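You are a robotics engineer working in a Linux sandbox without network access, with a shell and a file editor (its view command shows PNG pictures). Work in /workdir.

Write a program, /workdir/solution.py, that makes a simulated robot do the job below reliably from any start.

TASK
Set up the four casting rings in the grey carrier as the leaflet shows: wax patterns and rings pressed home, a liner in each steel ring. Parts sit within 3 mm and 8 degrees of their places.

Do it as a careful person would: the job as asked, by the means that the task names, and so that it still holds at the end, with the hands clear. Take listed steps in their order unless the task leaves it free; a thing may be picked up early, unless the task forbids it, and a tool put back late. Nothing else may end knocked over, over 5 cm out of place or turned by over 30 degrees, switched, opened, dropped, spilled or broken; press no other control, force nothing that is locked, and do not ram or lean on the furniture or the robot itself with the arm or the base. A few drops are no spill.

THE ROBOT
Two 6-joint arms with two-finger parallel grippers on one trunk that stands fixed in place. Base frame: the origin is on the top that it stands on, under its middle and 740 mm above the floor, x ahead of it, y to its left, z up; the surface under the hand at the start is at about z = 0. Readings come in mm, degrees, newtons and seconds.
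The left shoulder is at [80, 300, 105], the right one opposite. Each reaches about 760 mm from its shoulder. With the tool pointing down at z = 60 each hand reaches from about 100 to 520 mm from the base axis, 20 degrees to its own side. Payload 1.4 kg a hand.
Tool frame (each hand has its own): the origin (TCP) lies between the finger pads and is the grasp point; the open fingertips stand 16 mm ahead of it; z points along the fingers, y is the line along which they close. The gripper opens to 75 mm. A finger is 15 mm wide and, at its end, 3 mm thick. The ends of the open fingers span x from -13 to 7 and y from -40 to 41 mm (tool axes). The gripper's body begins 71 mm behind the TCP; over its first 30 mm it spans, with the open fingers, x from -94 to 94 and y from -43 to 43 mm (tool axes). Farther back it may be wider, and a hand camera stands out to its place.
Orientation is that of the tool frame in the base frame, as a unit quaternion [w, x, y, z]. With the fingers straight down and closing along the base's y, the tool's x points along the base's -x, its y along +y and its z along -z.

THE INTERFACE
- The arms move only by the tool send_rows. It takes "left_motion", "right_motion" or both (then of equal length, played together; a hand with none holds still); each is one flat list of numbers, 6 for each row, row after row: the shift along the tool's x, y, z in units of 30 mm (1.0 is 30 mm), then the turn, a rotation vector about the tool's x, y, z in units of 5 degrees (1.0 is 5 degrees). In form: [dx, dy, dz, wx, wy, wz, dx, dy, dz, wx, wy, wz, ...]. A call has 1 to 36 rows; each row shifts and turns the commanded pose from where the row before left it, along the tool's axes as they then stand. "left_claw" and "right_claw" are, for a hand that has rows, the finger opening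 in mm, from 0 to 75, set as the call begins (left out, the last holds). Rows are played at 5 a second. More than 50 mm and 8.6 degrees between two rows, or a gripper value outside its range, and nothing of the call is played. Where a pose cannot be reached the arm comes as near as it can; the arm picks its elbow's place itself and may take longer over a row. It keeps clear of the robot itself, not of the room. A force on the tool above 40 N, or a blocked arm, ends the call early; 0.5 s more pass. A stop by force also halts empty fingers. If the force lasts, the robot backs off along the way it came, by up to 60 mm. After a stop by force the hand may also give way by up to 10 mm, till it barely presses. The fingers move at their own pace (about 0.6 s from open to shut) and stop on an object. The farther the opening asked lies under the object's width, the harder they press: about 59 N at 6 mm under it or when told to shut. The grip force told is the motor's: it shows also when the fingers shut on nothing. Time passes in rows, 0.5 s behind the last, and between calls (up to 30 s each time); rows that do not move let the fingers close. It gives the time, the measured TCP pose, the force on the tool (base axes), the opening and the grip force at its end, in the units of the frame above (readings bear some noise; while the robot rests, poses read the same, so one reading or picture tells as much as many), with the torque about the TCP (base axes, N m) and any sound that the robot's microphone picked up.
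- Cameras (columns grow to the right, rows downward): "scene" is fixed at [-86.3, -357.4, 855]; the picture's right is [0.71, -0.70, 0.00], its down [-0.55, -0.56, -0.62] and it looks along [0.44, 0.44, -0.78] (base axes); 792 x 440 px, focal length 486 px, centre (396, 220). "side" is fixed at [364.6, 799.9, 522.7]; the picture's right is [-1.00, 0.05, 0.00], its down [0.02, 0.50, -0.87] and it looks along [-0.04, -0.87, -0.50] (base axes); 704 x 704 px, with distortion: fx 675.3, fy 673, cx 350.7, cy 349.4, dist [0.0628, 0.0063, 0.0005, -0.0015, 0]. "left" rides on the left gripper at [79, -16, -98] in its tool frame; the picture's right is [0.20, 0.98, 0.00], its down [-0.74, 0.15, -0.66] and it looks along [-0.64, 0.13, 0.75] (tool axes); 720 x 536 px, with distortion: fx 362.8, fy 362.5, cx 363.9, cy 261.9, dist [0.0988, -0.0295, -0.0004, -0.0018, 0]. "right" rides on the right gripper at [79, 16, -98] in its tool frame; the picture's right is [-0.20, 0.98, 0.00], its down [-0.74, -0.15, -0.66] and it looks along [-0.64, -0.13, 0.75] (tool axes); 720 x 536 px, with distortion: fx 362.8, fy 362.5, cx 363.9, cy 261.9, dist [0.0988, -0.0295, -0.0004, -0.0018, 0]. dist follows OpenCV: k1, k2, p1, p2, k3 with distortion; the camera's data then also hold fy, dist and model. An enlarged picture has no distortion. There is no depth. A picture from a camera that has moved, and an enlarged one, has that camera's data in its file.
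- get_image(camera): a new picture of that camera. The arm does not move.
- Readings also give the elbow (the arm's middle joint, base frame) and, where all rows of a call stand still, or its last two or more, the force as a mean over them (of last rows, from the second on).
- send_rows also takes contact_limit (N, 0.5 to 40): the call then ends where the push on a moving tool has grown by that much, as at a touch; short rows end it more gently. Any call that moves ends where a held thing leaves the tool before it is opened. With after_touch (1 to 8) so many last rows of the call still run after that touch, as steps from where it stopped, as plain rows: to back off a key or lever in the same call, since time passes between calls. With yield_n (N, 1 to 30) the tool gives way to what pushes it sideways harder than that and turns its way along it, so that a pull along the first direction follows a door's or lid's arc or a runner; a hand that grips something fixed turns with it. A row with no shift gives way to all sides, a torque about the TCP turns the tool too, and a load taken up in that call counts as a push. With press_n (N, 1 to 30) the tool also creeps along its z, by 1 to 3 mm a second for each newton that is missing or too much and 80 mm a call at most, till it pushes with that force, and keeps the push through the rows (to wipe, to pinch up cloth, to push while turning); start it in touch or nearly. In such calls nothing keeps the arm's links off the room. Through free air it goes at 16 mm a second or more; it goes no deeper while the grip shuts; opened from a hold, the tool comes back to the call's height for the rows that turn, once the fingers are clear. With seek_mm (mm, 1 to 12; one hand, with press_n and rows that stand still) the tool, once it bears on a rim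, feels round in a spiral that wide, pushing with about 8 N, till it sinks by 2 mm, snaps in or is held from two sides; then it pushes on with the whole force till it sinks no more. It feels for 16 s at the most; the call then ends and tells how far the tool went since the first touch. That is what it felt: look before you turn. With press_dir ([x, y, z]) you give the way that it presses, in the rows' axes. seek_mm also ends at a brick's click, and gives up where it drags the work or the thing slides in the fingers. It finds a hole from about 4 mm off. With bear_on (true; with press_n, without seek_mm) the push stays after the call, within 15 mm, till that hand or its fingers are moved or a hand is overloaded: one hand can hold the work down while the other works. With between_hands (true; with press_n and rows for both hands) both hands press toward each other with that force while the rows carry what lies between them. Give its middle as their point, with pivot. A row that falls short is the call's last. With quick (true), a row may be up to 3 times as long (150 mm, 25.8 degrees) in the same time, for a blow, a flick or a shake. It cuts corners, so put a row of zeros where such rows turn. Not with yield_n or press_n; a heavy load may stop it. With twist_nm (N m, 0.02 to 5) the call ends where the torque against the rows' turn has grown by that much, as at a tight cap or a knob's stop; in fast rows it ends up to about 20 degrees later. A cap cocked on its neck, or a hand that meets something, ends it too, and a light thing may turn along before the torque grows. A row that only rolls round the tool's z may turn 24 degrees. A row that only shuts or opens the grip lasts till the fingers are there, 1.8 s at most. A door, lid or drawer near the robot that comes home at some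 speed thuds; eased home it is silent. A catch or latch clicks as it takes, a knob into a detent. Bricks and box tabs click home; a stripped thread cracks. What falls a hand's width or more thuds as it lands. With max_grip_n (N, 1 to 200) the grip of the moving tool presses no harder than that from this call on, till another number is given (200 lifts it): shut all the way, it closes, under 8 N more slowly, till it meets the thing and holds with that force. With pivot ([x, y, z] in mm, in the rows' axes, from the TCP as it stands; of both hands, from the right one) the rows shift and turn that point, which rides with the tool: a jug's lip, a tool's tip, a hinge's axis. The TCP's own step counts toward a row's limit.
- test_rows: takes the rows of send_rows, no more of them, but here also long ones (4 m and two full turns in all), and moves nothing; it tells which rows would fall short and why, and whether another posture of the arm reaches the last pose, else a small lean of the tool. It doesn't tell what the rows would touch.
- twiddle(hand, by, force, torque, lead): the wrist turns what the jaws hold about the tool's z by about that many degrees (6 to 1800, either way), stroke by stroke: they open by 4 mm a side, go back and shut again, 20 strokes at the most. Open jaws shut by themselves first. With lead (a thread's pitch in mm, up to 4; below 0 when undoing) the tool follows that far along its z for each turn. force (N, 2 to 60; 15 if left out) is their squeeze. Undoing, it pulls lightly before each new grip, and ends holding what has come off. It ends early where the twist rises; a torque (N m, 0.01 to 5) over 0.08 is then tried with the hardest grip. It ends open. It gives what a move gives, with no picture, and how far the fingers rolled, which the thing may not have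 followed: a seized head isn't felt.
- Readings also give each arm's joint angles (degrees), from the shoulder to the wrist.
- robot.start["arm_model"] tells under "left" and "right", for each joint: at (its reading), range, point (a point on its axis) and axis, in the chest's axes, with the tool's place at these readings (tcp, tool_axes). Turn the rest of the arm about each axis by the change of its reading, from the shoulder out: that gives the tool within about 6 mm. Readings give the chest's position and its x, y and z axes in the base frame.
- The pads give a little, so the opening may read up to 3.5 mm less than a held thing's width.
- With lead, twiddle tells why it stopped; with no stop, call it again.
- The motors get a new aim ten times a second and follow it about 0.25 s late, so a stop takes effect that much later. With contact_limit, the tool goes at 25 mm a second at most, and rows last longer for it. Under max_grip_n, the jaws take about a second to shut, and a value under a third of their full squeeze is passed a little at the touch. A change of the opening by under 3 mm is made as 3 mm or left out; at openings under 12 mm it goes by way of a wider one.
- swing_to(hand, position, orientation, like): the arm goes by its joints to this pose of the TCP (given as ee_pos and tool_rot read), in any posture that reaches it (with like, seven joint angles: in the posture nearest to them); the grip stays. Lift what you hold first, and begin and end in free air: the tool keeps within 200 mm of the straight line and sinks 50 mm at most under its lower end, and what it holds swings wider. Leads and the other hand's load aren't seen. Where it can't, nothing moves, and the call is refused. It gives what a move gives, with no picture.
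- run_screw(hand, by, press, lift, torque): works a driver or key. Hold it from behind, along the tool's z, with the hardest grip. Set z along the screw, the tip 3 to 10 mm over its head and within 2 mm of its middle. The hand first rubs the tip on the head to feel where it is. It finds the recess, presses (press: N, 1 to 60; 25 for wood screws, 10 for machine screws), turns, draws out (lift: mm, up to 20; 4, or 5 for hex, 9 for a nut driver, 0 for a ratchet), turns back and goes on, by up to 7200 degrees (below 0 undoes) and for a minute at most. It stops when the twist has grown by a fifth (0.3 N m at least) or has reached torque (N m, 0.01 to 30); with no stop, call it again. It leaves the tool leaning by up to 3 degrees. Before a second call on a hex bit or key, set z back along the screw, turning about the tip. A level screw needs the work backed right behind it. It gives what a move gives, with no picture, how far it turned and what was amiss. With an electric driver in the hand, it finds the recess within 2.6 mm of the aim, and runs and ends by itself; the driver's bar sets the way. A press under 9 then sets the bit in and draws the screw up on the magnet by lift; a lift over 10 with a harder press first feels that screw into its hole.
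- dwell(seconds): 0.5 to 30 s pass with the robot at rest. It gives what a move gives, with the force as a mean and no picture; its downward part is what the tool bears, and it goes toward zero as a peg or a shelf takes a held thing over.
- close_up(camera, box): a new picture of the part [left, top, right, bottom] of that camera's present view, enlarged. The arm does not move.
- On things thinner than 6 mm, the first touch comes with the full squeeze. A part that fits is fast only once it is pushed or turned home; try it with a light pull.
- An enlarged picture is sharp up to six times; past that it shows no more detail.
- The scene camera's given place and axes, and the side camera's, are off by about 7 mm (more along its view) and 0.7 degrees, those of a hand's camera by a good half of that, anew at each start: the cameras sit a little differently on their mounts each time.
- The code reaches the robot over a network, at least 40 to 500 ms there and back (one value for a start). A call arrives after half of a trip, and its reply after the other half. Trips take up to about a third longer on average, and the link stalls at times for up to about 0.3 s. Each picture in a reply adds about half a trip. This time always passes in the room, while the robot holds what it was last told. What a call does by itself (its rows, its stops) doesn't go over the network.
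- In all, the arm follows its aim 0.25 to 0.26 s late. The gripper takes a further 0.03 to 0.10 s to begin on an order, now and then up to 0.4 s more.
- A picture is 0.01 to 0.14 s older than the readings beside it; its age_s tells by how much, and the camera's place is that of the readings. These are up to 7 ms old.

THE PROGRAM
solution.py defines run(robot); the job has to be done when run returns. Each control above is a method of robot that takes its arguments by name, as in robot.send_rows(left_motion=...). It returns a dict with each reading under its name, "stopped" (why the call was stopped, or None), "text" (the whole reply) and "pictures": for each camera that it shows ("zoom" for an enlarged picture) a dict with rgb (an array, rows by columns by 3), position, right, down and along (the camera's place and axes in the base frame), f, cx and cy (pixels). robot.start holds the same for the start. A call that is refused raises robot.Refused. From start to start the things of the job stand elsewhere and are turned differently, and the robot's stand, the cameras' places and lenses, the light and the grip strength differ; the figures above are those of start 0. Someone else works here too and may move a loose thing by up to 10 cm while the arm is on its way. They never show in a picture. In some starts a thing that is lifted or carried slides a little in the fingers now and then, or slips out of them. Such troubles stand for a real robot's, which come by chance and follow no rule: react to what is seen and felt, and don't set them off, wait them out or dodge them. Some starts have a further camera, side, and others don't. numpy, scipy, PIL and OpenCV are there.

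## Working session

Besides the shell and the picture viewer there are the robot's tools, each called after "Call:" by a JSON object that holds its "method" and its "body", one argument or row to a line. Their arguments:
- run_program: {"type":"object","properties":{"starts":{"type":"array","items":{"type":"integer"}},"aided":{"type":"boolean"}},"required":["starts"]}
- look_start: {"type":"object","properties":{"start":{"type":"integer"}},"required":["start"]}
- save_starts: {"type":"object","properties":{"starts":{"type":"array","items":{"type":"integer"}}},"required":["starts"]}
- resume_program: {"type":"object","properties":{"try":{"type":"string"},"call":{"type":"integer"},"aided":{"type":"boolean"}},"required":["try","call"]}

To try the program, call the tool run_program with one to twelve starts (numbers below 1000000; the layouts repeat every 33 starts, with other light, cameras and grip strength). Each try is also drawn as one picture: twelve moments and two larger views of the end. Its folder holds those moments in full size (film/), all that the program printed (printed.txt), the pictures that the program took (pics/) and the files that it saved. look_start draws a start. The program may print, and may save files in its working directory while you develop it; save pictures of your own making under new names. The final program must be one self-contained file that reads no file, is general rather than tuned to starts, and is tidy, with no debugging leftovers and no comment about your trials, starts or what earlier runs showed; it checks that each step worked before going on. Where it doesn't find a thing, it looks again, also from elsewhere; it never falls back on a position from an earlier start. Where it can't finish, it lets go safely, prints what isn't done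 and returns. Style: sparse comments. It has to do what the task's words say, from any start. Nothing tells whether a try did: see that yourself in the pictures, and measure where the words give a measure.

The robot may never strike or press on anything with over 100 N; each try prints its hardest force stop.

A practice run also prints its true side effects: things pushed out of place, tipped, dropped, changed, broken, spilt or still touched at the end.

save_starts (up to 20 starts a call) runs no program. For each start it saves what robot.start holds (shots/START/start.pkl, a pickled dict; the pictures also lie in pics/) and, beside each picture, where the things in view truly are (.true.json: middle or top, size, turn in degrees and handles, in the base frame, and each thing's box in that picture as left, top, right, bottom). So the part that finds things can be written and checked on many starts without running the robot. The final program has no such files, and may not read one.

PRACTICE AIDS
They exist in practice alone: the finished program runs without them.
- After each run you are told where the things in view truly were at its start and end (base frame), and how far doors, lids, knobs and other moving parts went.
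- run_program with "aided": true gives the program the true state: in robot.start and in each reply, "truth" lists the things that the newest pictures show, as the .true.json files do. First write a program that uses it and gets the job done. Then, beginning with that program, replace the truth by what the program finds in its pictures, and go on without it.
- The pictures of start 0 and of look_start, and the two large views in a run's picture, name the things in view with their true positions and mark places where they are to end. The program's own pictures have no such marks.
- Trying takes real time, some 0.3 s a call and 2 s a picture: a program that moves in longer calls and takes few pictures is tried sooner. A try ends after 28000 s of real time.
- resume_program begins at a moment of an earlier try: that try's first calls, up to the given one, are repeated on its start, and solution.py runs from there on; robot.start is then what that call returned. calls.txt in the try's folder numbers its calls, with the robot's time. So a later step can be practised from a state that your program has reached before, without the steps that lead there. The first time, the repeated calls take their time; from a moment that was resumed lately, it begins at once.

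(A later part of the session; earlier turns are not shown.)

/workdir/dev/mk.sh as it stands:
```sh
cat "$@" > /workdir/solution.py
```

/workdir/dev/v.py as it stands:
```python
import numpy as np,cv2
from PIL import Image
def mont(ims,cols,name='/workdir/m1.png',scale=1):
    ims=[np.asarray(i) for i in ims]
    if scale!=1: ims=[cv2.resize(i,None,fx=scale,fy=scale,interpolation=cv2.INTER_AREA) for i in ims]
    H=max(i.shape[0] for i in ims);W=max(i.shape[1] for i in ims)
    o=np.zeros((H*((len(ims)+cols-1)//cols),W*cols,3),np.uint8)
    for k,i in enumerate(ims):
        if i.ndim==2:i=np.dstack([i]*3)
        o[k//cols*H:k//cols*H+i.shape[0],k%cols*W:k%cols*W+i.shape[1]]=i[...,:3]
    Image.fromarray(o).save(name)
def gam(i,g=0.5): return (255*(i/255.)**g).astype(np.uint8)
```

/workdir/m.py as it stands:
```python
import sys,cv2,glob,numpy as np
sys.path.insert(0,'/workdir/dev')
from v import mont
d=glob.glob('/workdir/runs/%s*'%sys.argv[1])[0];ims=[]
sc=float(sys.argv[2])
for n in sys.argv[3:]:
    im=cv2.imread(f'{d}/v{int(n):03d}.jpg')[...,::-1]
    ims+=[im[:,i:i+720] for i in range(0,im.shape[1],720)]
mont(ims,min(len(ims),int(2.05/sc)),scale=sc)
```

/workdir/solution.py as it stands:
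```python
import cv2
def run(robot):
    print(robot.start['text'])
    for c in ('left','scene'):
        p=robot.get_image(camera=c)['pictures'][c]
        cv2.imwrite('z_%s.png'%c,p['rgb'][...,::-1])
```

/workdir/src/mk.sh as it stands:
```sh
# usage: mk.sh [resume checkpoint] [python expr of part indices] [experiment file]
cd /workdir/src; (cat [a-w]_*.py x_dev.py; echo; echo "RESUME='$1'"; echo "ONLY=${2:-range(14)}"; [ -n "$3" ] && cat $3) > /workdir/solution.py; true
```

```bash
cd /workdir; awk -F'[][]' '$2>=680 && $2<=1285' runs/035_start124/log.txt | grep -v -E 'off hover|neighbour' | cut -c1-170 | head -150
```

```text
[682] touch -1.4 [-0.  -0.3 -0.9]
[683]    force [-0.2 -0.4  7.6] [-0.5  0.6  1. ]
[685] !! send_rows None ['heard: snap']
[685]    force [ 0.6  1.3 14.3] [-0.4  0.7 -0.7]
[690] ===== blue wax pattern t=1177 cpu=257 rss=530
[696] #155 inspect share 0.19 [424.7 566.4  19.7] 82.28
[696] #156 around share 0.32 0.04 [427.6 563.5  21.8] 66.71 13.49
[696] #157 around share 0.22 0.04 [421.2 575.3   5.8] 61.68 -3.81
[696] #158 around share 0.65 0.04 [426.7 563.   16.3] 114.26 -2.48
[696] #159 around share 0.21 0.04 [428.1 575.5  23.9] 50.85 11.78
[696] #160 around share 0.28 0.04 [410.2 572.9  -0.1] 34.94 -15.26
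[696] plan blue wax pattern worth -24.1 left tilt 0 roll 0 True Grip(height=18.5, girth=8, opening=17) 0
[699] #161 pregrasp share 0.58
[703] grasp miss True [ 1.3  0.9 -5.6 -1.  -0.2  0.3] 5.59
[703] SETBACK blue wax pattern the fingers met something
[708] ===== blue wax pattern t=1245 cpu=285 rss=530
[714] #162 inspect share 0.61 [427.4 562.8  17.9] 114.58
[714] plan blue wax pattern worth -25.3 left tilt 15 roll 0 True Grip(height=18.5, girth=8, opening=17) 0
[717] #163 pregrasp share 0.55
[725] grasp miss True [-0.8 -0.2 -2.6  0.5 -1.   4.5] 2.73
[727] width 2.9 8
[736] set down 3.09
[745] #164 inspect share 0.20 [360.4 143.   17.1] 113.87
[745] #165 around share 0.24 0.04 [362.5 137.7  12.9] 49.5 0.55
[745] #166 around share 0.17 0.04 [370.1 146.1   4.8] 84.75 -7.61
[745] #167 around share 0.40 0.04 [364.2 141.4  20.6] 176.7 1.04
[745] #168 around share 0.24 0.04 [357.1 132.4   1.8] 6.34 -16.11
[745] #169 around share 0.26 0.04 [371.  143.7   3.9] 53.57 -7.59
[753] #170 inspect share 0.10 [ 238.  -195.7   18.7] 69.85
[753] #171 around share 0.14 0.04 [ 221.7 -186.2   16. ] 84.54 4.3
[753] #172 around share 0.10 0.04 [ 247.5 -197.2    9.1] 70.72 1.03
[753] #173 around share 0.12 0.04 [ 264.  -204.    45.3] 74.91 36.48
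[753] #174 around share 0.14 0.04 [ 281.6 -209.8   37.5] 121.55 17.36
[753] #175 around share 0.12 0.04 [ 293.6 -215.    19.2] 159.04 -2.29
[759] #176 inspect share 0.15 [ 318.8 -396.5   17.5] 82.27
[759] #177 around share 0.15 0.04 [ 316.1 -403.4   12.8] 72.5 4.29
[759] #178 around share 0.17 0.04 [ 315.6 -401.4    9.9] 80.68 0.98
[759] #179 around share 0.19 0.04 [ 315.5 -403.3   10.7] 96.5 -4.62
[759] #180 around share 0.26 0.04 [ 301.7 -397.2    8.8] 175.91 -10.98
[759] #181 around share 0.00 0.04 [ 317.  -384.8   -9.7] 95.65 -24.67
[765] #182 inspect share 0.09 [ 377.7 -384.4    6.9] 91.86
[765] #183 around share 0.12 0.04 [ 423.  -406.    10.7] 75.7 1.62
[765] #184 around share 0.12 0.04 [ 418.1 -375.5   20. ] 65.24 11.27
[765] #185 around share 0.12 0.04 [ 375.5 -338.1   62.3] 130.98 41.15
[765] #186 around share 0.12 0.04 [ 401.3 -334.5   60.1] 123.53 40.22
[765] #187 around share 0.09 0.04 [ 409.8 -340.9   41.8] 142.67 20.07
[826] carrier [243.2 450. ] 0.79
[826] carrier [243.6 449.9] 0.78
[826] found [('blue wax pattern', array([360. , 140. ,   7.3]), 3), ('large steel ring', array([175.7, 180. ,  27.5]), 2)]
[832] #188 inspect share 0.16 [357.1 134.2   7.2] 77.79
[832] #189 around share 0.17 0.04 [360.2 132.1   2.7] 80.1 -7.44
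[832] #190 around share 0.20 0.04 [366.3 140.9   7.3] 82.6 -4.47
[832] #191 around share 0.71 0.04 [363.3 138.6  20.5] 179.68 1.25
[832] #192 around share 0.14 0.04 [356.5 133.4   4.8] 89.88 -8.96
[832] #193 around share 0.24 0.04 [370.6 145.2   0.1] 19.27 -17.04
[832] plan blue wax pattern worth -23.1 left tilt 0 roll 0 True Grip(height=18.5, girth=8, opening=17) 0
[835] #194 pregrasp share 0.63
[843] grasp miss True [ 0.6 -1.1  0.8  0.7 -0.2  5.6] -0.81
[845] width 6.7 8
[852] set down -0.28
[861] #195 inspect share 0.23 [365.6 396.8  14.7] 163.23
[861] #196 around share 0.26 0.04 [361.1 394.5  17.8] 78.6 8.49
[861] #197 around share 0.21 0.04 [365.7 392.7   3.4] 73.2 -5.45
[861] #198 around share 0.54 0.04 [357.4 389.2   7.4] 174.19 -12.68
[861] #199 around share 0.20 0.04 [365.4 395.   19.3] 163.3 -1.63
[861] #200 around share 0.37 0.04 [362.8 405.3   5.8] 159.07 -15.77
[920] carrier [244. 449.] 0.8
[920] carrier [243.6 449.3] 0.82
[920] found [('blue wax pattern', array([363. , 395. ,   7.3]), 3), ('large steel ring', array([176.3, 180.2,  27.7]), 2)]
[926] #201 inspect share 0.21 [362.3 396.3   8.4] 67.41
[926] #202 around share 0.19 0.04 [367.2 397.5   7.8] 50.26 -4.39
[926] #203 around share 0.16 0.04 [354.4 397.8   4.9] 70.42 -3.34
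[926] #204 around share 0.71 0.04 [361.6 395.7  18.2] 179.73 -1.03
[926] #205 around share 0.23 0.04 [370.8 395.5   1.2] 9.99 -16.59
[926] #206 around share 0.37 0.04 [352.6 395.6   6.1] 173.69 -14.04
[926] plan blue wax pattern worth -26.6 left tilt 30 roll 0 True Grip(height=18.5, girth=8, opening=17) 0
[929] #207 pregrasp share 0.55
[935] grasp miss True [ 0.5  0.1 -0.1  1.6 -0.6  4.4] -0.11
[937] width 6.4 8
[944] set down 0.13
[947] SETBACK blue wax pattern it cannot be taken the right way
[949] ===== green wax pattern t=1817 cpu=506 rss=530
[955] #208 inspect share 0.70 [366.2 248.2   4.2] 85.53
[955] plan green wax pattern worth 8.6 left tilt 15 roll 0 True Grip(height=32, girth=19.548000000000002, opening=37.548) 0
[958] #209 pregrasp share 0.67
[963] grasp miss True [-0.3  0.2 -0.7 -0.8 -0.3  2.2] 0.58
[965] width 19.2 19.55
[972] set down -0.72
[981] #210 inspect share 0.51 [268.3 572.8   3.5] 86.09
[981] #211 around share 0.44 0.04 [268.  572.5   2. ] 87.87 -3.09
[981] #212 around share 0.28 0.04 [278.  567.2   0.4] 85.86 -8.8
[981] #213 around share 0.55 0.04 [268.2 572.7   3.6] 86.45 -0.52
[981] #214 around share 0.29 0.04 [254.6 573.6   9.3] 136.54 -9.19
[981] #215 around share 0.18 0.04 [266.4 507.3  57.9] 114.6 43.72
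[1040] carrier [243.6 449.1] 0.86
[1040] carrier [243.9 449. ] 0.85
[1040] found [('green wax pattern', array([267. , 572. ,   2.6]), 2), ('large steel ring', array([176.3, 180.2,  27.5]), 3)]
[1046] #216 inspect share 0.74 [267.9 573.4   4.6] 86.65
[1046] plan green wax pattern worth 13.3 left tilt 34 roll 0 False Grip(height=32, girth=19.548000000000002, opening=37.548) 0
[1049] #217 pregrasp share 0.68
[1056] grasp miss True [-0.6 -0.2 -1.8  0.5 -1.3  0.5] 1.03
[1058] width 19.4 19.55
[1060] fitting 6.2 tilt 54
[1066] witness [-171.1 -346.1  169.3] -0.32
[1067] #218 anchor share 0.87 [-0.6  0.6 -0.2]
[1068] #219 anchor share 0.83 [-2.6  0.2  1.1]
[1068] #220 held share 0.66 [ 0.8 -0.6  0.5  0.8 -2.8  0. ]
[1071] #221 anchor share 0.83 [-0.9  1.   0.1]
[1072] #222 anchor share 0.80 [-2.8  0.2  1.5]
[1072] #223 held share 0.66 [ 0.   0.1  0.1 -0.2 -2.2 -0.2]
[1074] #224 anchor share 0.82 [-0.7  0.5 -0. ]
[1075] #225 anchor share 0.80 [-2.4  0.   1.5]
[1075] #226 held share 0.65 [-0.   0.   0.2 -0.2 -0.3 -0.2]
[1078] #227 anchor share 0.83 [-0.3  1.1  0.3]
[1079] #228 anchor share 0.76 [-2.3 -0.1  1.8]
[1079] #229 held share 0.63 [ 0.3 -0.1 -0.8 -0.2  0.3 -0.1]
[1084] #230 anchor share 0.85 [-0.5  1.1  0.3]
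[1085] #231 anchor share 0.80 [-2.5 -0.2  1.7]
[1085] #232 held share 0.65 [-0.3  0.1  0.6 -0.2 -0.4 -0.1]
[1088] #233 anchor share 0.83 [-0.2  0.7  0.2]
[1089] #234 anchor share 0.78 [-2.7  0.1  1.7]
[1089] #235 held share 0.64 [ 0.1 -0.  -0.2 -0.1  0.1 -0.1]
[1090] lowered -2.16 [-1.1 -0.6 -9. ]
[1091] #236 anchor share 0.79 [-0.6  0.6 -0.1]
[1092] #237 anchor share 0.76 [-2.6  0.1  1.8]
[1092] #238 held share 0.59 [-0.4 -0.   0.2  0.9  0.6 -1.5]
[1092] seen at [ 0.3 -0.4 -8.4] 1.21
[1100] #239 anchor share 0.85 [-0.9  1.1 -0.5]
[1100] #240 review share 0.65 [ 0.5 -0.5  1.7] 0.27 [59.8 64.8]
[1103] #241 anchor share 0.84 [-1.8  0.2 -0.4]
[1106] touch -0.63 [-0.6  0.3 -0.1]
[1107]    force [-0.1 -1.4  6.6] [-0.3 -0.3  0.7]
[1109] !! send_rows None ['heard: snap']
[1109]    force [ 0.2 -0.7 15.3] [-0.6 -0.1 -0.4]
[1114] ===== blue wax pattern t=2077 cpu=574 rss=530
[1120] #242 inspect share 0.77 [221.5 256.   19.5] 179.95
[1120] plan blue wax pattern worth -24.8 left tilt 15 roll 0 True Grip(height=18.5, girth=8, opening=17) 0
[1123] #243 pregrasp share 0.66
[1128] grasp miss True [ 0.8 -0.1  1.9 -0.4 -1.1  1.7] -1.62
[1130] width 6.6 8
[1139] set down 0.77
[1148] #244 inspect share 0.54 [172.7 106.4  19.9] 179.74
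[1148] #245 around share 0.28 0.04 [178.3 107.8   7. ] 97.36 -8.51
[1148] #246 around share 0.29 0.04 [171.1 105.4  22.6] 95.66 7.84
[1148] #247 around share 0.38 0.04 [181.4 109.1  11.1] 174.23 -8.99
[1148] #248 around share 0.48 0.04 [171.5 106.9  20.9] 178.69 1.49
[1148] #249 around share 0.31 0.04 [172.4 103.1  -7. ] 148.41 -28.26
[1148] plan blue wax pattern worth -23.0 right tilt 0 roll 0 True Grip(height=18.5, girth=8, opening=17) 0
[1155] #250 pregrasp share 0.61
[1160] grasp miss True [-1.3 -0.1  1.3  0.   0.1 -0.2] -1.3
```

```bash
cd /workdir; grep -E '^\[1161\] short' runs/035_start124/log.txt | tail -c 150; sed -n 1155,1165p runs/035_start124/calls.txt; python3 m.py 035_start124 0.5 158 161 162 163 204 244 250
```

```text
gs are from after the stop); the commanded pose is now the measured one'] [ 72.1  46.7 -31.1 -19.4   1.7 -22.1] [ 72.1  47.9 -31.3 -21.2   0.5 -22.3]
1155 2065.9 s close_up
1156 2066.3 s test_rows
1157 2068.1 s send_rows
1158 2069.3 s send_rows
1159 2070.4 s send_rows
1160 2071.6 s send_rows
1161 2072.9 s send_rows
1162 2074.9 s send_rows
1163 2075.6 s swing_to
1164 2076.4 s swing_to
1165 2076.5 s test_rows
```

View /workdir/m1.png

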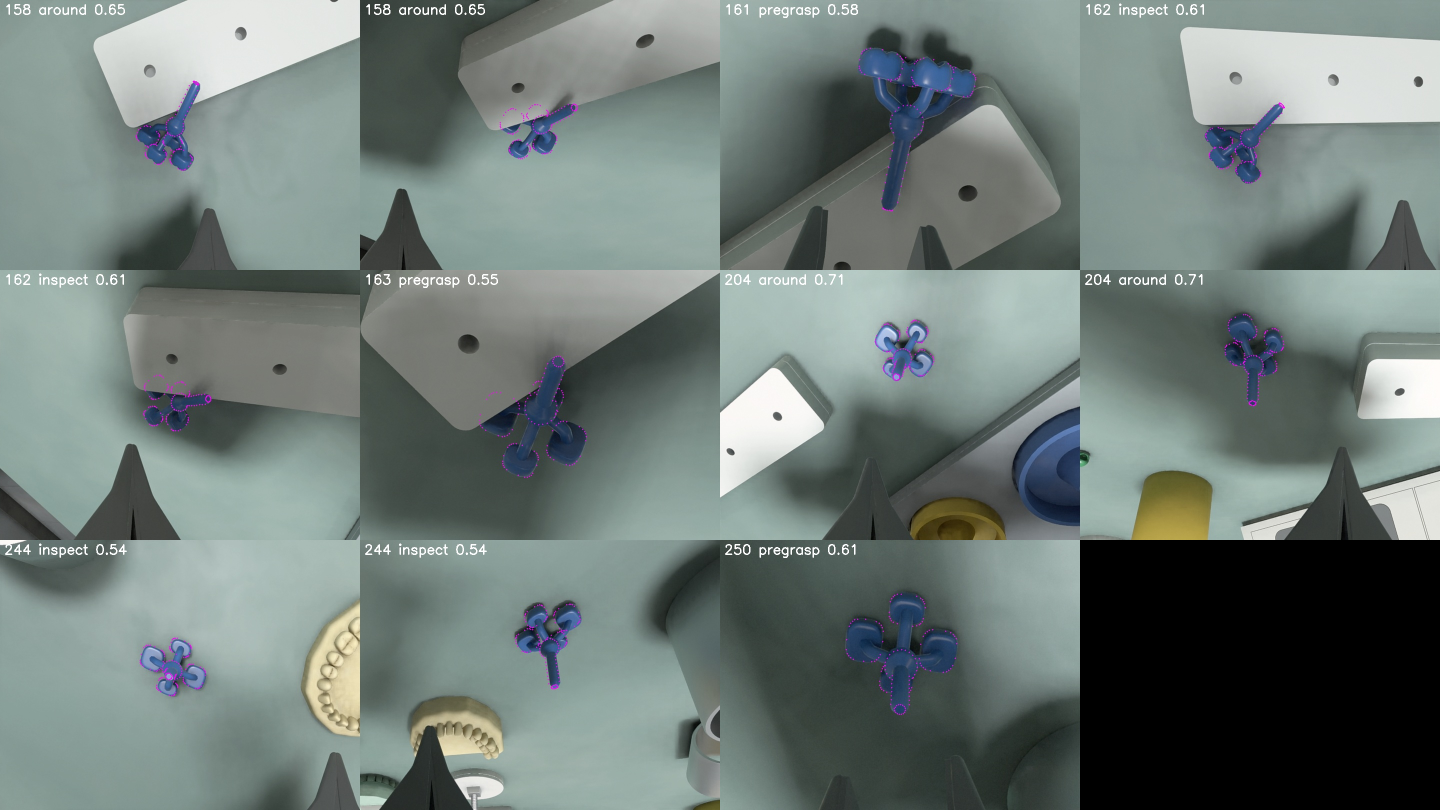

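```bash
cd /workdir; sh src/mk.sh ""; wc -l src/*.py solution.py; cat src/a_geometry.py src/b_arm.py
```

```text
   180 src/a_geometry.py
   275 src/b_arm.py
   171 src/c_view.py
   218 src/d_shapes.py
   344 src/d_things.py
   296 src/e_world.py
    11 src/ed.py
   667 src/f_job.py
    33 src/fake.py
   109 src/x_dev.py
  2263 solution.py
  4567 total
"""Sets up the four casting rings in the grey carrier. Lengths are in mm, angles in radians."""
import copy
import itertools
from collections import namedtuple

import cv2
import numpy as np
from scipy import ndimage
from scipy.optimize import least_squares
from scipy.spatial.transform import Rotation

DEG = np.pi / 180
X, Y, Z = 0, 1, 2
UP = np.array([0., 0., 1.])
rng = np.random.default_rng(0)
inv = np.linalg.inv


class Setback(Exception):
    """A step did not work and may be tried again."""


class Refusal(Setback):
    """The controller would not let an arm go that way."""


# ---------------------------------------------------------------- geometry

def shift(x=0., y=0., z=0.):
    x, y, z = np.broadcast_arrays(x, y, z)
    T = np.tile(np.eye(4), x.shape + (1, 1))
    T[..., 0, 3], T[..., 1, 3], T[..., 2, 3] = x, y, z
    return T


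def turn(axis, angle):
    T = np.tile(np.eye(4), np.shape(angle) + (1, 1))
    i, j = (axis + 1) % 3, (axis + 2) % 3
    T[..., i, i] = T[..., j, j] = np.cos(angle)
    T[..., j, i] = np.sin(angle)
    T[..., i, j] = -T[..., j, i]
    return T


def twist(v):
    """The pose for a shift and a rotation vector."""
    T = shift(*v[..., :3].T)
    T[..., :3, :3] = Rotation.from_rotvec(v[..., 3:]).as_matrix()
    return T


def nudged(T, x, pivot):
    """A pose shifted and turned in the frame of a pivot."""
    return pivot @ twist(x) @ inv(pivot) @ T


def untwist(T):
    return np.concatenate([T[..., :3, 3], Rotation.from_matrix(T[..., :3, :3]).as_rotvec()], -1)


def apply(T, points):
    points = np.asarray(points, float)
    origin = T[..., :3, 3] if points.ndim == 1 else T[..., None, :3, 3]
    return points @ np.swapaxes(T[..., :3, :3], -1, -2) + origin


def length(v):
    return np.linalg.norm(v, axis=-1)


def unit(v):
    return v / (length(v)[..., None] + 1e-12)


def lean(T):
    """The angle between a pose's z axis and the vertical."""
    return np.arccos(np.clip(T[..., 2, 2], -1, 1))


def grid(*axes):
    return np.stack(np.meshgrid(*axes, indexing='ij'), -1).reshape(-1, len(axes))


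def spokes(count):
    """Directions all round the z axis, and the tangents there."""
    return np.moveaxis(turn(Z, np.arange(count) * 2 * np.pi / count)[:, :3, :2], -1, 0)


def segment_distance(points, a, b):
    a, d = np.asarray(a, float), np.subtract(b, a)
    t = np.clip(((points - a) * d).sum(-1) / (d * d).sum(-1), 0, 1)
    return length(points - a - t[..., None] * d)


# ---------------------------------------------------------------- kinematics

LINKS = [((0, 0, 0), Z), ((20, 0, 0), Y), ((0, 0, 264), Y), ((245, 0, 60), Y), ((0, 0, -74), X), ((0, 0, 0), Z)]
DOWN = np.diag([-1., 1., -1., 1.])
FLANGE = DOWN @ shift(44, 0, 166.25)
MASSES = [(1, (0, 0, 132), 1.2), (2, (122, 0, 30), 1.), (3, (30, 0, -44), .5), (4, (0, 0, 0), .4), (6, (-40, 0, -95), .7)]


def frames(q):
    """The frames after each joint, then the tool's, seen from the shoulder."""
    T, out = np.eye(4), []
    for j, (offset, axis) in enumerate(LINKS):
        T = T @ shift(*offset) @ turn(axis, q[..., j])
        out.append(T)
    return out + [T @ FLANGE]


def solve(T):
    """Joint angles for tool poses seen from the shoulder; NaN where out of reach."""
    wrist = T @ inv(FLANGE)
    x, y, z = np.moveaxis(wrist[..., :3, 3], -1, 0)
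    heading = np.arctan2(y, x)
    M = turn(Z, -heading) @ wrist
    pitch = np.arctan2(M[..., 0, 2], M[..., 2, 2])
    r, z = np.hypot(x, y) - 20 + 74 * np.sin(pitch), z + 74 * np.cos(pitch)
    upper, fore = 264., np.hypot(245., 60.)
    cosine = (r * r + z * z - upper ** 2 - fore ** 2) / (2 * upper * fore)
    bend = np.arccos(np.where(abs(cosine) < 1, cosine, np.nan))
    shoulder = np.arctan2(r, z) - np.arctan2(fore * np.sin(bend), upper + fore * cosine)
    elbow = bend - np.arctan2(245., 60.)
    return np.stack([heading, shoulder, elbow, pitch - shoulder - elbow, -np.arcsin(np.clip(M[..., 1, 2], -1, 1)),
                     np.arctan2(M[..., 1, 0], M[..., 1, 1])], -1)


def jacobian(q, point=(0, 0, 0)):
    F = frames(q)
    axes = np.array([F[j][:3, axis] for j, (_, axis) in enumerate(LINKS)])
    levers = apply(F[6], point) - np.array([f[:3, 3] for f in F[:6]])
    return np.vstack([np.cross(axes, levers).T, axes.T])


def gravity(q):
    """The torque of the arm's weight on each joint, in N m."""
    F = frames(q)
    torque = np.zeros(np.shape(q))
    for k, centre, mass in MASSES:
        for j, (_, axis) in enumerate(LINKS[:k + 1]):
            moment = np.cross(apply(F[k], centre) - F[j][..., :3, 3], UP * -.00981 * mass)
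            torque[..., j] += (moment * F[j][..., :3, axis]).sum(-1)
    return torque


def tool_pose(point, yaw, tilt, roll=0.):
    """Fingers down at a point; a positive tilt points them toward the camera's side."""
    return shift(*np.moveaxis(np.asarray(point, float), -1, 0)) @ turn(Z, yaw) @ DOWN @ turn(Y, tilt) @ turn(X, roll)


# The robot's shape as balls: (x, z, radius) for a finger, (x, y, z, radius) otherwise.
FINGER = np.array([(5, 14, 2), (1, 14, 2), (-3, 14, 2), (4, 7, 3), (-2, 7, 3), (-8, 7, 3), (3, -1, 4), (-6, -1, 4),
                   (-14, -1, 4), (2, -11, 5), (-10, -11, 5), (-21, -11, 5), (0, -23, 7), (-15, -23, 7), (-29, -23, 7),
                   (-2, -37, 9), (-21, -37, 9), (-40, -38, 9), (-3, -54, 11), (-28, -54, 11), (-52, -50, 11),
                   (-68, -57, 11), (-85, -62, 11), (-3, -68, 11), (-28, -68, 11), (-55, -68, 11)], float)
BODY = np.array([(x, y, -76, 16) for x in (-82, -57, -32, -7) for y in (-27, 0, 27)] + [(-80, 0, -98, 18)]
                + [(-44, 0, z, 32) for z in (-100, -125, -150, -175)], float)
BRACKET = np.array([(x, -.14 * (x + 44), .14 * x - 121, 8) for x in range(-5, 71, 15)] + [(86, -18, -107, 18)], float)
LIMBS = {3: np.array([(50, 0, -74, 38), (72, 0, -74, 36), (35, 0, -29, 34), (0, 0, 0, 42)], float),
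         2: np.array([(245 * t, 0, 60 * t, 46) for t in (.8, .6, .4, .2, 0)]),
         1: np.array([(0, 0, 264 * t, 42) for t in (.8, .6, .4, .2, 0)])}


FINGER_FILLING = np.array([(x, 16 - back, r) for back in 11 * 1.14 ** np.arange(14) - 10 for r in [1.4 + .14 * back]
                           for x in np.linspace(7 - r, r - 5 - .82 * back, 7)])


def finger_balls(finger, width):
    x, z, r = np.repeat(finger, 2, 0).T
    return np.c_[x, (width / 2 + .8 * r) * np.tile([-1, 1], len(finger)), z, r]


def hand_balls(side, width):
    return np.vstack([finger_balls(FINGER, width), BODY, BRACKET * [1, side, 1, 1]])


def place_balls(T, balls):
    centres = apply(T, balls[:, :3])
    return np.concatenate([centres, np.broadcast_to(balls[:, 3:], centres.shape[:-1] + (1,))], -1)


# ---------------------------------------------------------------- one arm

STIFFNESS = np.array([80, 80, 80, 10, 10, 10.])
FRICTION = np.array([.42, .7, .9, 1.2, 1.1, 1.]) * DEG
JITTER = np.array([.12, .18, .18, .2, .2, .2]) * DEG
# What is calibrated: the arm's mount, the camera's mount, joint offsets, joint flex and backlash.
ERROR_MEAN = np.r_[np.zeros(18), np.array([0, .03, .03, .45, .6, .5, -.17, -.07, -.03, -.06, -.12, -.07]) * DEG]
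ERROR_SPREAD = np.r_[10, 5, 4, np.array([.7, 1, .7]) * DEG, 3, 3, 3, [.4 * DEG] * 3, [3 * DEG] * 6,
                     np.array([.01, .08, .08, .25, .25, .25] + [.07] * 6) * DEG]


class Arm:
    def __init__(self, robot, name):
        self.robot, self.name, self.side = robot, name, 1 if name == 'left' else -1
        self.shoulder = shift(60, 300 * self.side, 105)
        self.mount = shift(78.6, -16.3 * self.side, -98) @ turn(Z, -(90 + 11.7 * self.side) * DEG) \
            @ turn(X, 41.06 * DEG) @ turn(Z, np.pi)
        self.low, self.high = np.array([[-145, -88, -88, -178, -88, -118], [145, 118, 85, -2, 88, 118]]) * DEG
        self.lens = robot.start['pictures'][name]
        self.errors, self.cast = ERROR_MEAN.copy(), np.zeros(2, np.float32)
        self.lag_precision = np.tile(np.diag([1 / .3, 1 / .1, 1 / .4, 1 / .1]) ** 2, (6, 1, 1))
        self.lag_evidence = np.array([self.lag_precision[j] @ [FRICTION[j], .05 * DEG, 0, 0] for j in range(6)])
        self.held, self.in_hand, self.taken_at, self.fingertip = None, None, None, None
        self.partner, self.subject, self.anchor, self.shyness = None, None, None, 0
        self.read(robot.start)
        self.aim = self.q.copy()

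    def call(self, control, **arguments):
        """Works one of the robot's controls and listens for the part at hand to snap home."""
        reply = getattr(self.robot, control)(**arguments)
        if self.subject and 'heard: snap' in reply['text']:
            self.subject.snapped = self.subject.snaps
        return reply

    def move(self, control, **arguments):
        """Reads both arms after a move, since the resting one creeps."""
        reply = self.call(control, **arguments)
        for arm in (self, self.partner):
            arm.read(reply)
        return reply

    def read(self, reply):
        a, s = reply[self.name + '_joint angles'], self.side
        q = np.array([-s * a[0], a[1], a[3] - 90, a[4] - 90, s * (a[5] - 90), s * a[6]]) * DEG
        J = jacobian(q)[:3] / .13
        miss = (reply[self.name + '_ee_pos'] - self.nominal(q)[:3, 3]) / .13
        self.q = q + np.linalg.solve(J.T @ J + np.eye(6) / (.035 * DEG) ** 2, J.T @ miss)
        self.width = reply[self.name + '_width']

    def nominal(self, q):
        return self.shoulder @ frames(q)[6]

    def bent(self, q, strain=0., errors=None):
        """True joint angles for motor angles q; strain is the aim's lead over them."""
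        e = self.errors if errors is None else errors
        return q + e[12:18] + e[18:24] * gravity(q) + e[24:30] * np.tanh(4 * strain / DEG)

    def base(self, errors=None):
        return self.shoulder @ twist((self.errors if errors is None else errors)[:6])

    def lens_pose(self, errors=None):
        return self.mount @ twist((self.errors if errors is None else errors)[6:12])

    def tool_at(self, q, strain=0., errors=None):
        return self.base(errors) @ frames(self.bent(q, strain, errors))[6]

    @property
    def tool(self):
        return self.tool_at(self.q, self.aim - self.q)

    def joints_for(self, T):
        true = solve(inv(self.base()) @ T)
        return 2 * true - self.bent(true)

    def slack(self, q):
        """The distance to the nearest joint limit."""
        return np.nan_to_num(np.minimum(q - self.low, self.high - q).min(-1), nan=-1)

    def balls(self, q, width, load=True):
        """The balls of the hand with its load, then of the wrist, the forearm and the upper arm."""
        F, base, hand = frames(self.bent(q)), self.base(), hand_balls(self.side, width)
        if load and self.held:
            hand = np.vstack([hand, place_balls(self.in_hand, self.held.shape.balls)])
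        return np.concatenate([place_balls(base @ F[k], b) for k, b in [(6, hand), *LIMBS.items()]], -2)

    def body_gap(self, q, balls):
        """The distance from the arm's balls to the zones that the controller keeps around the trunk and the arms' roots."""
        p, r = balls[..., :3], balls[..., 3]
        F = frames(self.bent(q))
        shoulder, elbow = ((self.base() @ f)[..., None, :3, 3] for f in F[1:3])
        near, far = (segment_distance(p, (60, y, 0), (60, y, 90)) - 88 for y in (300 * self.side, -300 * self.side))
        own = np.minimum(near, segment_distance(p, shoulder, elbow) - 58)
        trunk = np.minimum.reduce([far, segment_distance(p, (0, 0, 0), (-200, 0, 700)) - 45,
                                   segment_distance(p, (0, 0, 0), (0, 0, 60)) - 68])
        wrist_ahead = (inv(F[0]) @ F[4])[..., 0, 3] - 40
        return np.minimum.reduce([(own - r)[..., :-10].min(-1), (trunk - r)[..., :-3].min(-1), wrist_ahead]) - self.shyness

    def lag_terms(self, q, way):
        load = gravity(q)
        return np.stack([way, way * abs(load), np.ones(6), load], -1)

    def lead(self, q, way):
        """How far the aim must lie beyond q to overcome friction and sag."""
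        weights = np.linalg.solve(self.lag_precision, self.lag_evidence[..., None])[..., 0]
        return (self.lag_terms(q, way) * weights).sum(-1)

    def learn_lag(self, way):
        terms = self.lag_terms(self.q, way) * abs(way)[:, None] / .2
        self.lag_precision += terms[:, :, None] * terms[:, None, :]
        self.lag_evidence += terms * (self.aim - self.q)[:, None] / .2

    def play(self, aims, hold=1, width=None, test=False, **options):
        """Sends joint aims as rows, split so that no row is too long."""
        path = [self.aim]
        for aim in list(aims) + [aims[-1]] * hold:
            aim = np.clip(aim, self.low + .2 * DEG, self.high - .2 * DEG)
            for count in itertools.count(1):
                q = np.linspace(path[-1], aim, count + 1)
                steps = self.steps(q)
                if length(steps[:, :3]).max() < 45 and length(steps[:, 3:]).max() < 8.2 * DEG:
                    break
            path += list(q[1:])
        if width is not None:
            options[self.name + '_claw'] = float(width)
        for i in range(0, len(path) - 1, 36):
            q = np.array(path[i:i + 37])
            rows = {self.name + '_motion': (self.steps(q) / np.repeat([30, 5 * DEG], 3)).ravel().tolist()}
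            if test and 'fall short' in self.call('test_rows', **rows)['text']:
                note('refused', self.robot.last['text'][:200], q[0] / DEG, q[-1] / DEG)
                self.shyness += 12
                raise Refusal('the arm cannot go there')
            reply = self.move('send_rows', **rows, **options)
            self.aim = q[-1]
            if reply['stopped'] or 'out of reach' in reply['text']:
                note('short', [l for l in reply['text'].split('\n') if not l.startswith(('left_', 'right_', 'chest', 'clock'))], self.q / DEG, self.aim / DEG)
                self.shyness += 12 * (not reply['stopped'])
                self.recover()
                raise Setback(reply['stopped'] or 'the arm fell short')
            if self.held and self.width < 1:
                raise Setback('it slipped from the fingers')

    def steps(self, q):
        T = self.nominal(q)
        return untwist(inv(T[:-1]) @ T[1:])

    def swing(self, q):
        """Sets the commanded pose absolutely."""
        T = self.nominal(q)
        self.move('swing_to', hand=self.name, position=T[:3, 3].tolist(),
                  orientation=np.roll(Rotation.from_matrix(T[:3, :3]).as_quat(), 1).tolist())
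        self.aim = q.copy()

    def recover(self):
        """After a stop the commanded poses of both arms are unknown: rises into free air and sets them anew."""
        T = self.nominal(self.q)
        count = int(np.clip((120 - T[2, 3]) / 10, 1, 7))
        row = np.r_[T[2, :3] / 3, 0, 0, 0]
        self.move('send_rows', **{self.name + '_motion': np.tile(row, count).tolist()})
        for arm, q in ((self, self.q), (self.partner, self.partner.aim)):
            try:
                arm.swing(np.clip(q, arm.low + DEG, arm.high - DEG))
            except self.robot.Refused:
                arm.aim = arm.q.copy()

    def follow(self, path, step=40., hold=1, **options):
        """Moves through joint waypoints, leading each joint by its friction."""
        aims, last, way = [], self.q, np.zeros(6)
        for q in path:
            travel = q - last
            way = np.where(abs(travel) > .1 * DEG, np.sign(travel), way)
            reach = abs(jacobian(q)[:3] @ travel).sum()
            count = int(max(reach / step, abs(travel).max() / (step * .19 * DEG))) + 1
            lead = self.lead(q, way)
            aims += [p + lead for p in np.linspace(last, q, count + 1)[1:]] + [q + lead] * (count > 2)
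            last = q
        self.play(aims, hold, test=True, **options)
        if hold:
            self.learn_lag(way * (abs(travel) > 2 * DEG))

    def glide(self, goal, step=12., **options):
        """Moves the tool to a pose along a straight line."""
        start = self.tool
        move = np.r_[goal[:3, 3] - start[:3, 3], untwist(inv(start) @ goal)[3:]]
        count = int(max(length(move[:3]) / step, length(move[3:]) / (5 * DEG))) + 1
        poses = [shift(*move[:3] * t) @ start @ twist(np.r_[0, 0, 0, move[3:] * t])
                 for t in np.linspace(0, 1, count + 1)[1:]]
        path = self.joints_for(np.array(poses))
        if self.slack(path).min() < -2 * DEG:
            raise Setback('out of reach')
        self.follow(path, **options)

    def rise(self, height):
        """Lifts the tool straight up as far as it can go, and the rest of the way with the shoulder."""
        path = self.joints_for(shift(z=np.linspace(0, height, int(height / 12) + 2)[1:]) @ self.tool)
        within = np.logical_and.accumulate(self.slack(path) > min(0, self.slack(self.q) - DEG))
        path = list(path[within])
        if not within.all():
            q = path[-1] if path else self.q
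            path.append(q + height * (1 - within.mean()) / jacobian(q)[2, 1] * np.eye(6)[1])
        self.follow(path)

    def grip(self, width, force=None):
        options = {} if force is None else {'max_grip_n': float(force)}
        self.play([self.aim], hold=0, width=width, **options)

    def step_joints(self, change):
        """Moves only the joints with a change; friction keeps the others where they are."""
        way = np.sign(change)
        lead = self.lead(self.q, way)
        lead += way * np.clip(way * (self.aim - self.q - lead), 0, 2 * DEG)
        self.play([np.where(way != 0, self.q + change + lead, self.aim)], hold=2)

    def settle(self, point, goal, weights, tolerance, attitude, tries=8):
        """Brings a point of the tool to a goal. Each joint that moves adds its own jitter, so few are used."""
        for attempt in range(tries + 1):
            T = self.tool
            miss = weights @ (goal - apply(T, point))
            if length(miss) < tolerance or attempt == tries:
                return length(miss) < tolerance
            twist_weights = np.array([.25, .25, .1]) / DEG
            miss = np.r_[miss, twist_weights * untwist(attitude @ inv(T))[3:]]
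            J = jacobian(self.bent(self.q), point)
            J = np.vstack([weights @ J[:3], twist_weights[:, None] * J[3:]])
            options = []
            for used in itertools.product((0, 1), repeat=6):
                change = np.linalg.lstsq(J * used, miss, rcond=1e-6)[0] * used
                if any(used) and self.slack(self.q + change) > min(1.5 * DEG, self.slack(self.q) - .1 * DEG):
                    cost = ((J @ change - miss) ** 2).sum() + ((J * used * JITTER) ** 2).sum()
                    options.append((cost, tuple(change)))
            if not options:
                return False
            self.step_joints(np.array(min(options)[1]))

    def descent(self, q, point):
        """The joint change that lowers a point of the tool by 1 mm. The shoulder alone is steadiest, if its lever is long."""
        J = jacobian(self.bent(q), point)
        straight = np.r_[0, np.linalg.lstsq(J[:, 1:4], -np.eye(6)[2], rcond=None)[0], 0, 0]
        share = np.clip((190 + J[2, 1]) / 40, 0, 1)
        return share * straight + (1 - share) * np.eye(6)[1] / max(-J[2, 1], 150)

    def lower(self, point, height):
        """Lowers a point of the tool to a height. Gives how far it stays above."""
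        for attempt in range(3):
            above = apply(self.tool, point)[2] - height
            if above < .7 or attempt and above > 4.5:
                break
            self.step_joints(min(above, 12 if attempt == 0 else 3) * self.descent(self.q, point))
        return apply(self.tool, point)[2] - height

    def hover(self, goal, point, height):
        """The pose from which lowering a point by this height leads to a goal."""
        q = self.joints_for(goal)
        if np.isnan(q).any():
            raise Setback('out of reach')
        return self.tool_at(q - height * self.descent(q, point))

    def line_up(self, goal, point, height, tolerance, tries=8):
        """Brings a point of the tool to where lowering takes it to the goal. Tells whether it is there."""
        hover = self.hover(goal, point, height)
        drift = (apply(goal, point) - apply(hover, point)) / height
        weights = np.array([[1, 0, drift[0]], [0, 1, drift[1]], [0, 0, .25 * tolerance]])
        if tries and length(untwist(inv(hover @ shift(*point)) @ self.tool @ shift(*point)) * [1, 1, 1, 120, 120, 40]) > 6:
            self.glide(hover)
        return self.settle(point, apply(hover, point), weights, tolerance, hover, tries)

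    def press(self, goal, point, force):
        """Pushes straight down at a point of the tool, by aiming each joint beyond a goal as far as its spring asks."""
        q = self.joints_for(goal)
        rest = q + self.lead(q, np.zeros(6))
        bend = -force / 1000 * jacobian(self.bent(q), point)[2] / STIFFNESS
        self.play(np.vstack([np.linspace(self.aim, rest, 4)[1:], np.linspace(rest, rest + bend, 11)[1:]]), hold=3)
        note('   force', np.array(self.robot.last[self.name + '_ft_force']), apply(self.tool, point) - apply(goal, point))
        self.play(np.linspace(self.aim, self.q + self.lead(self.q, np.zeros(6)), 5)[1:], hold=2)
```

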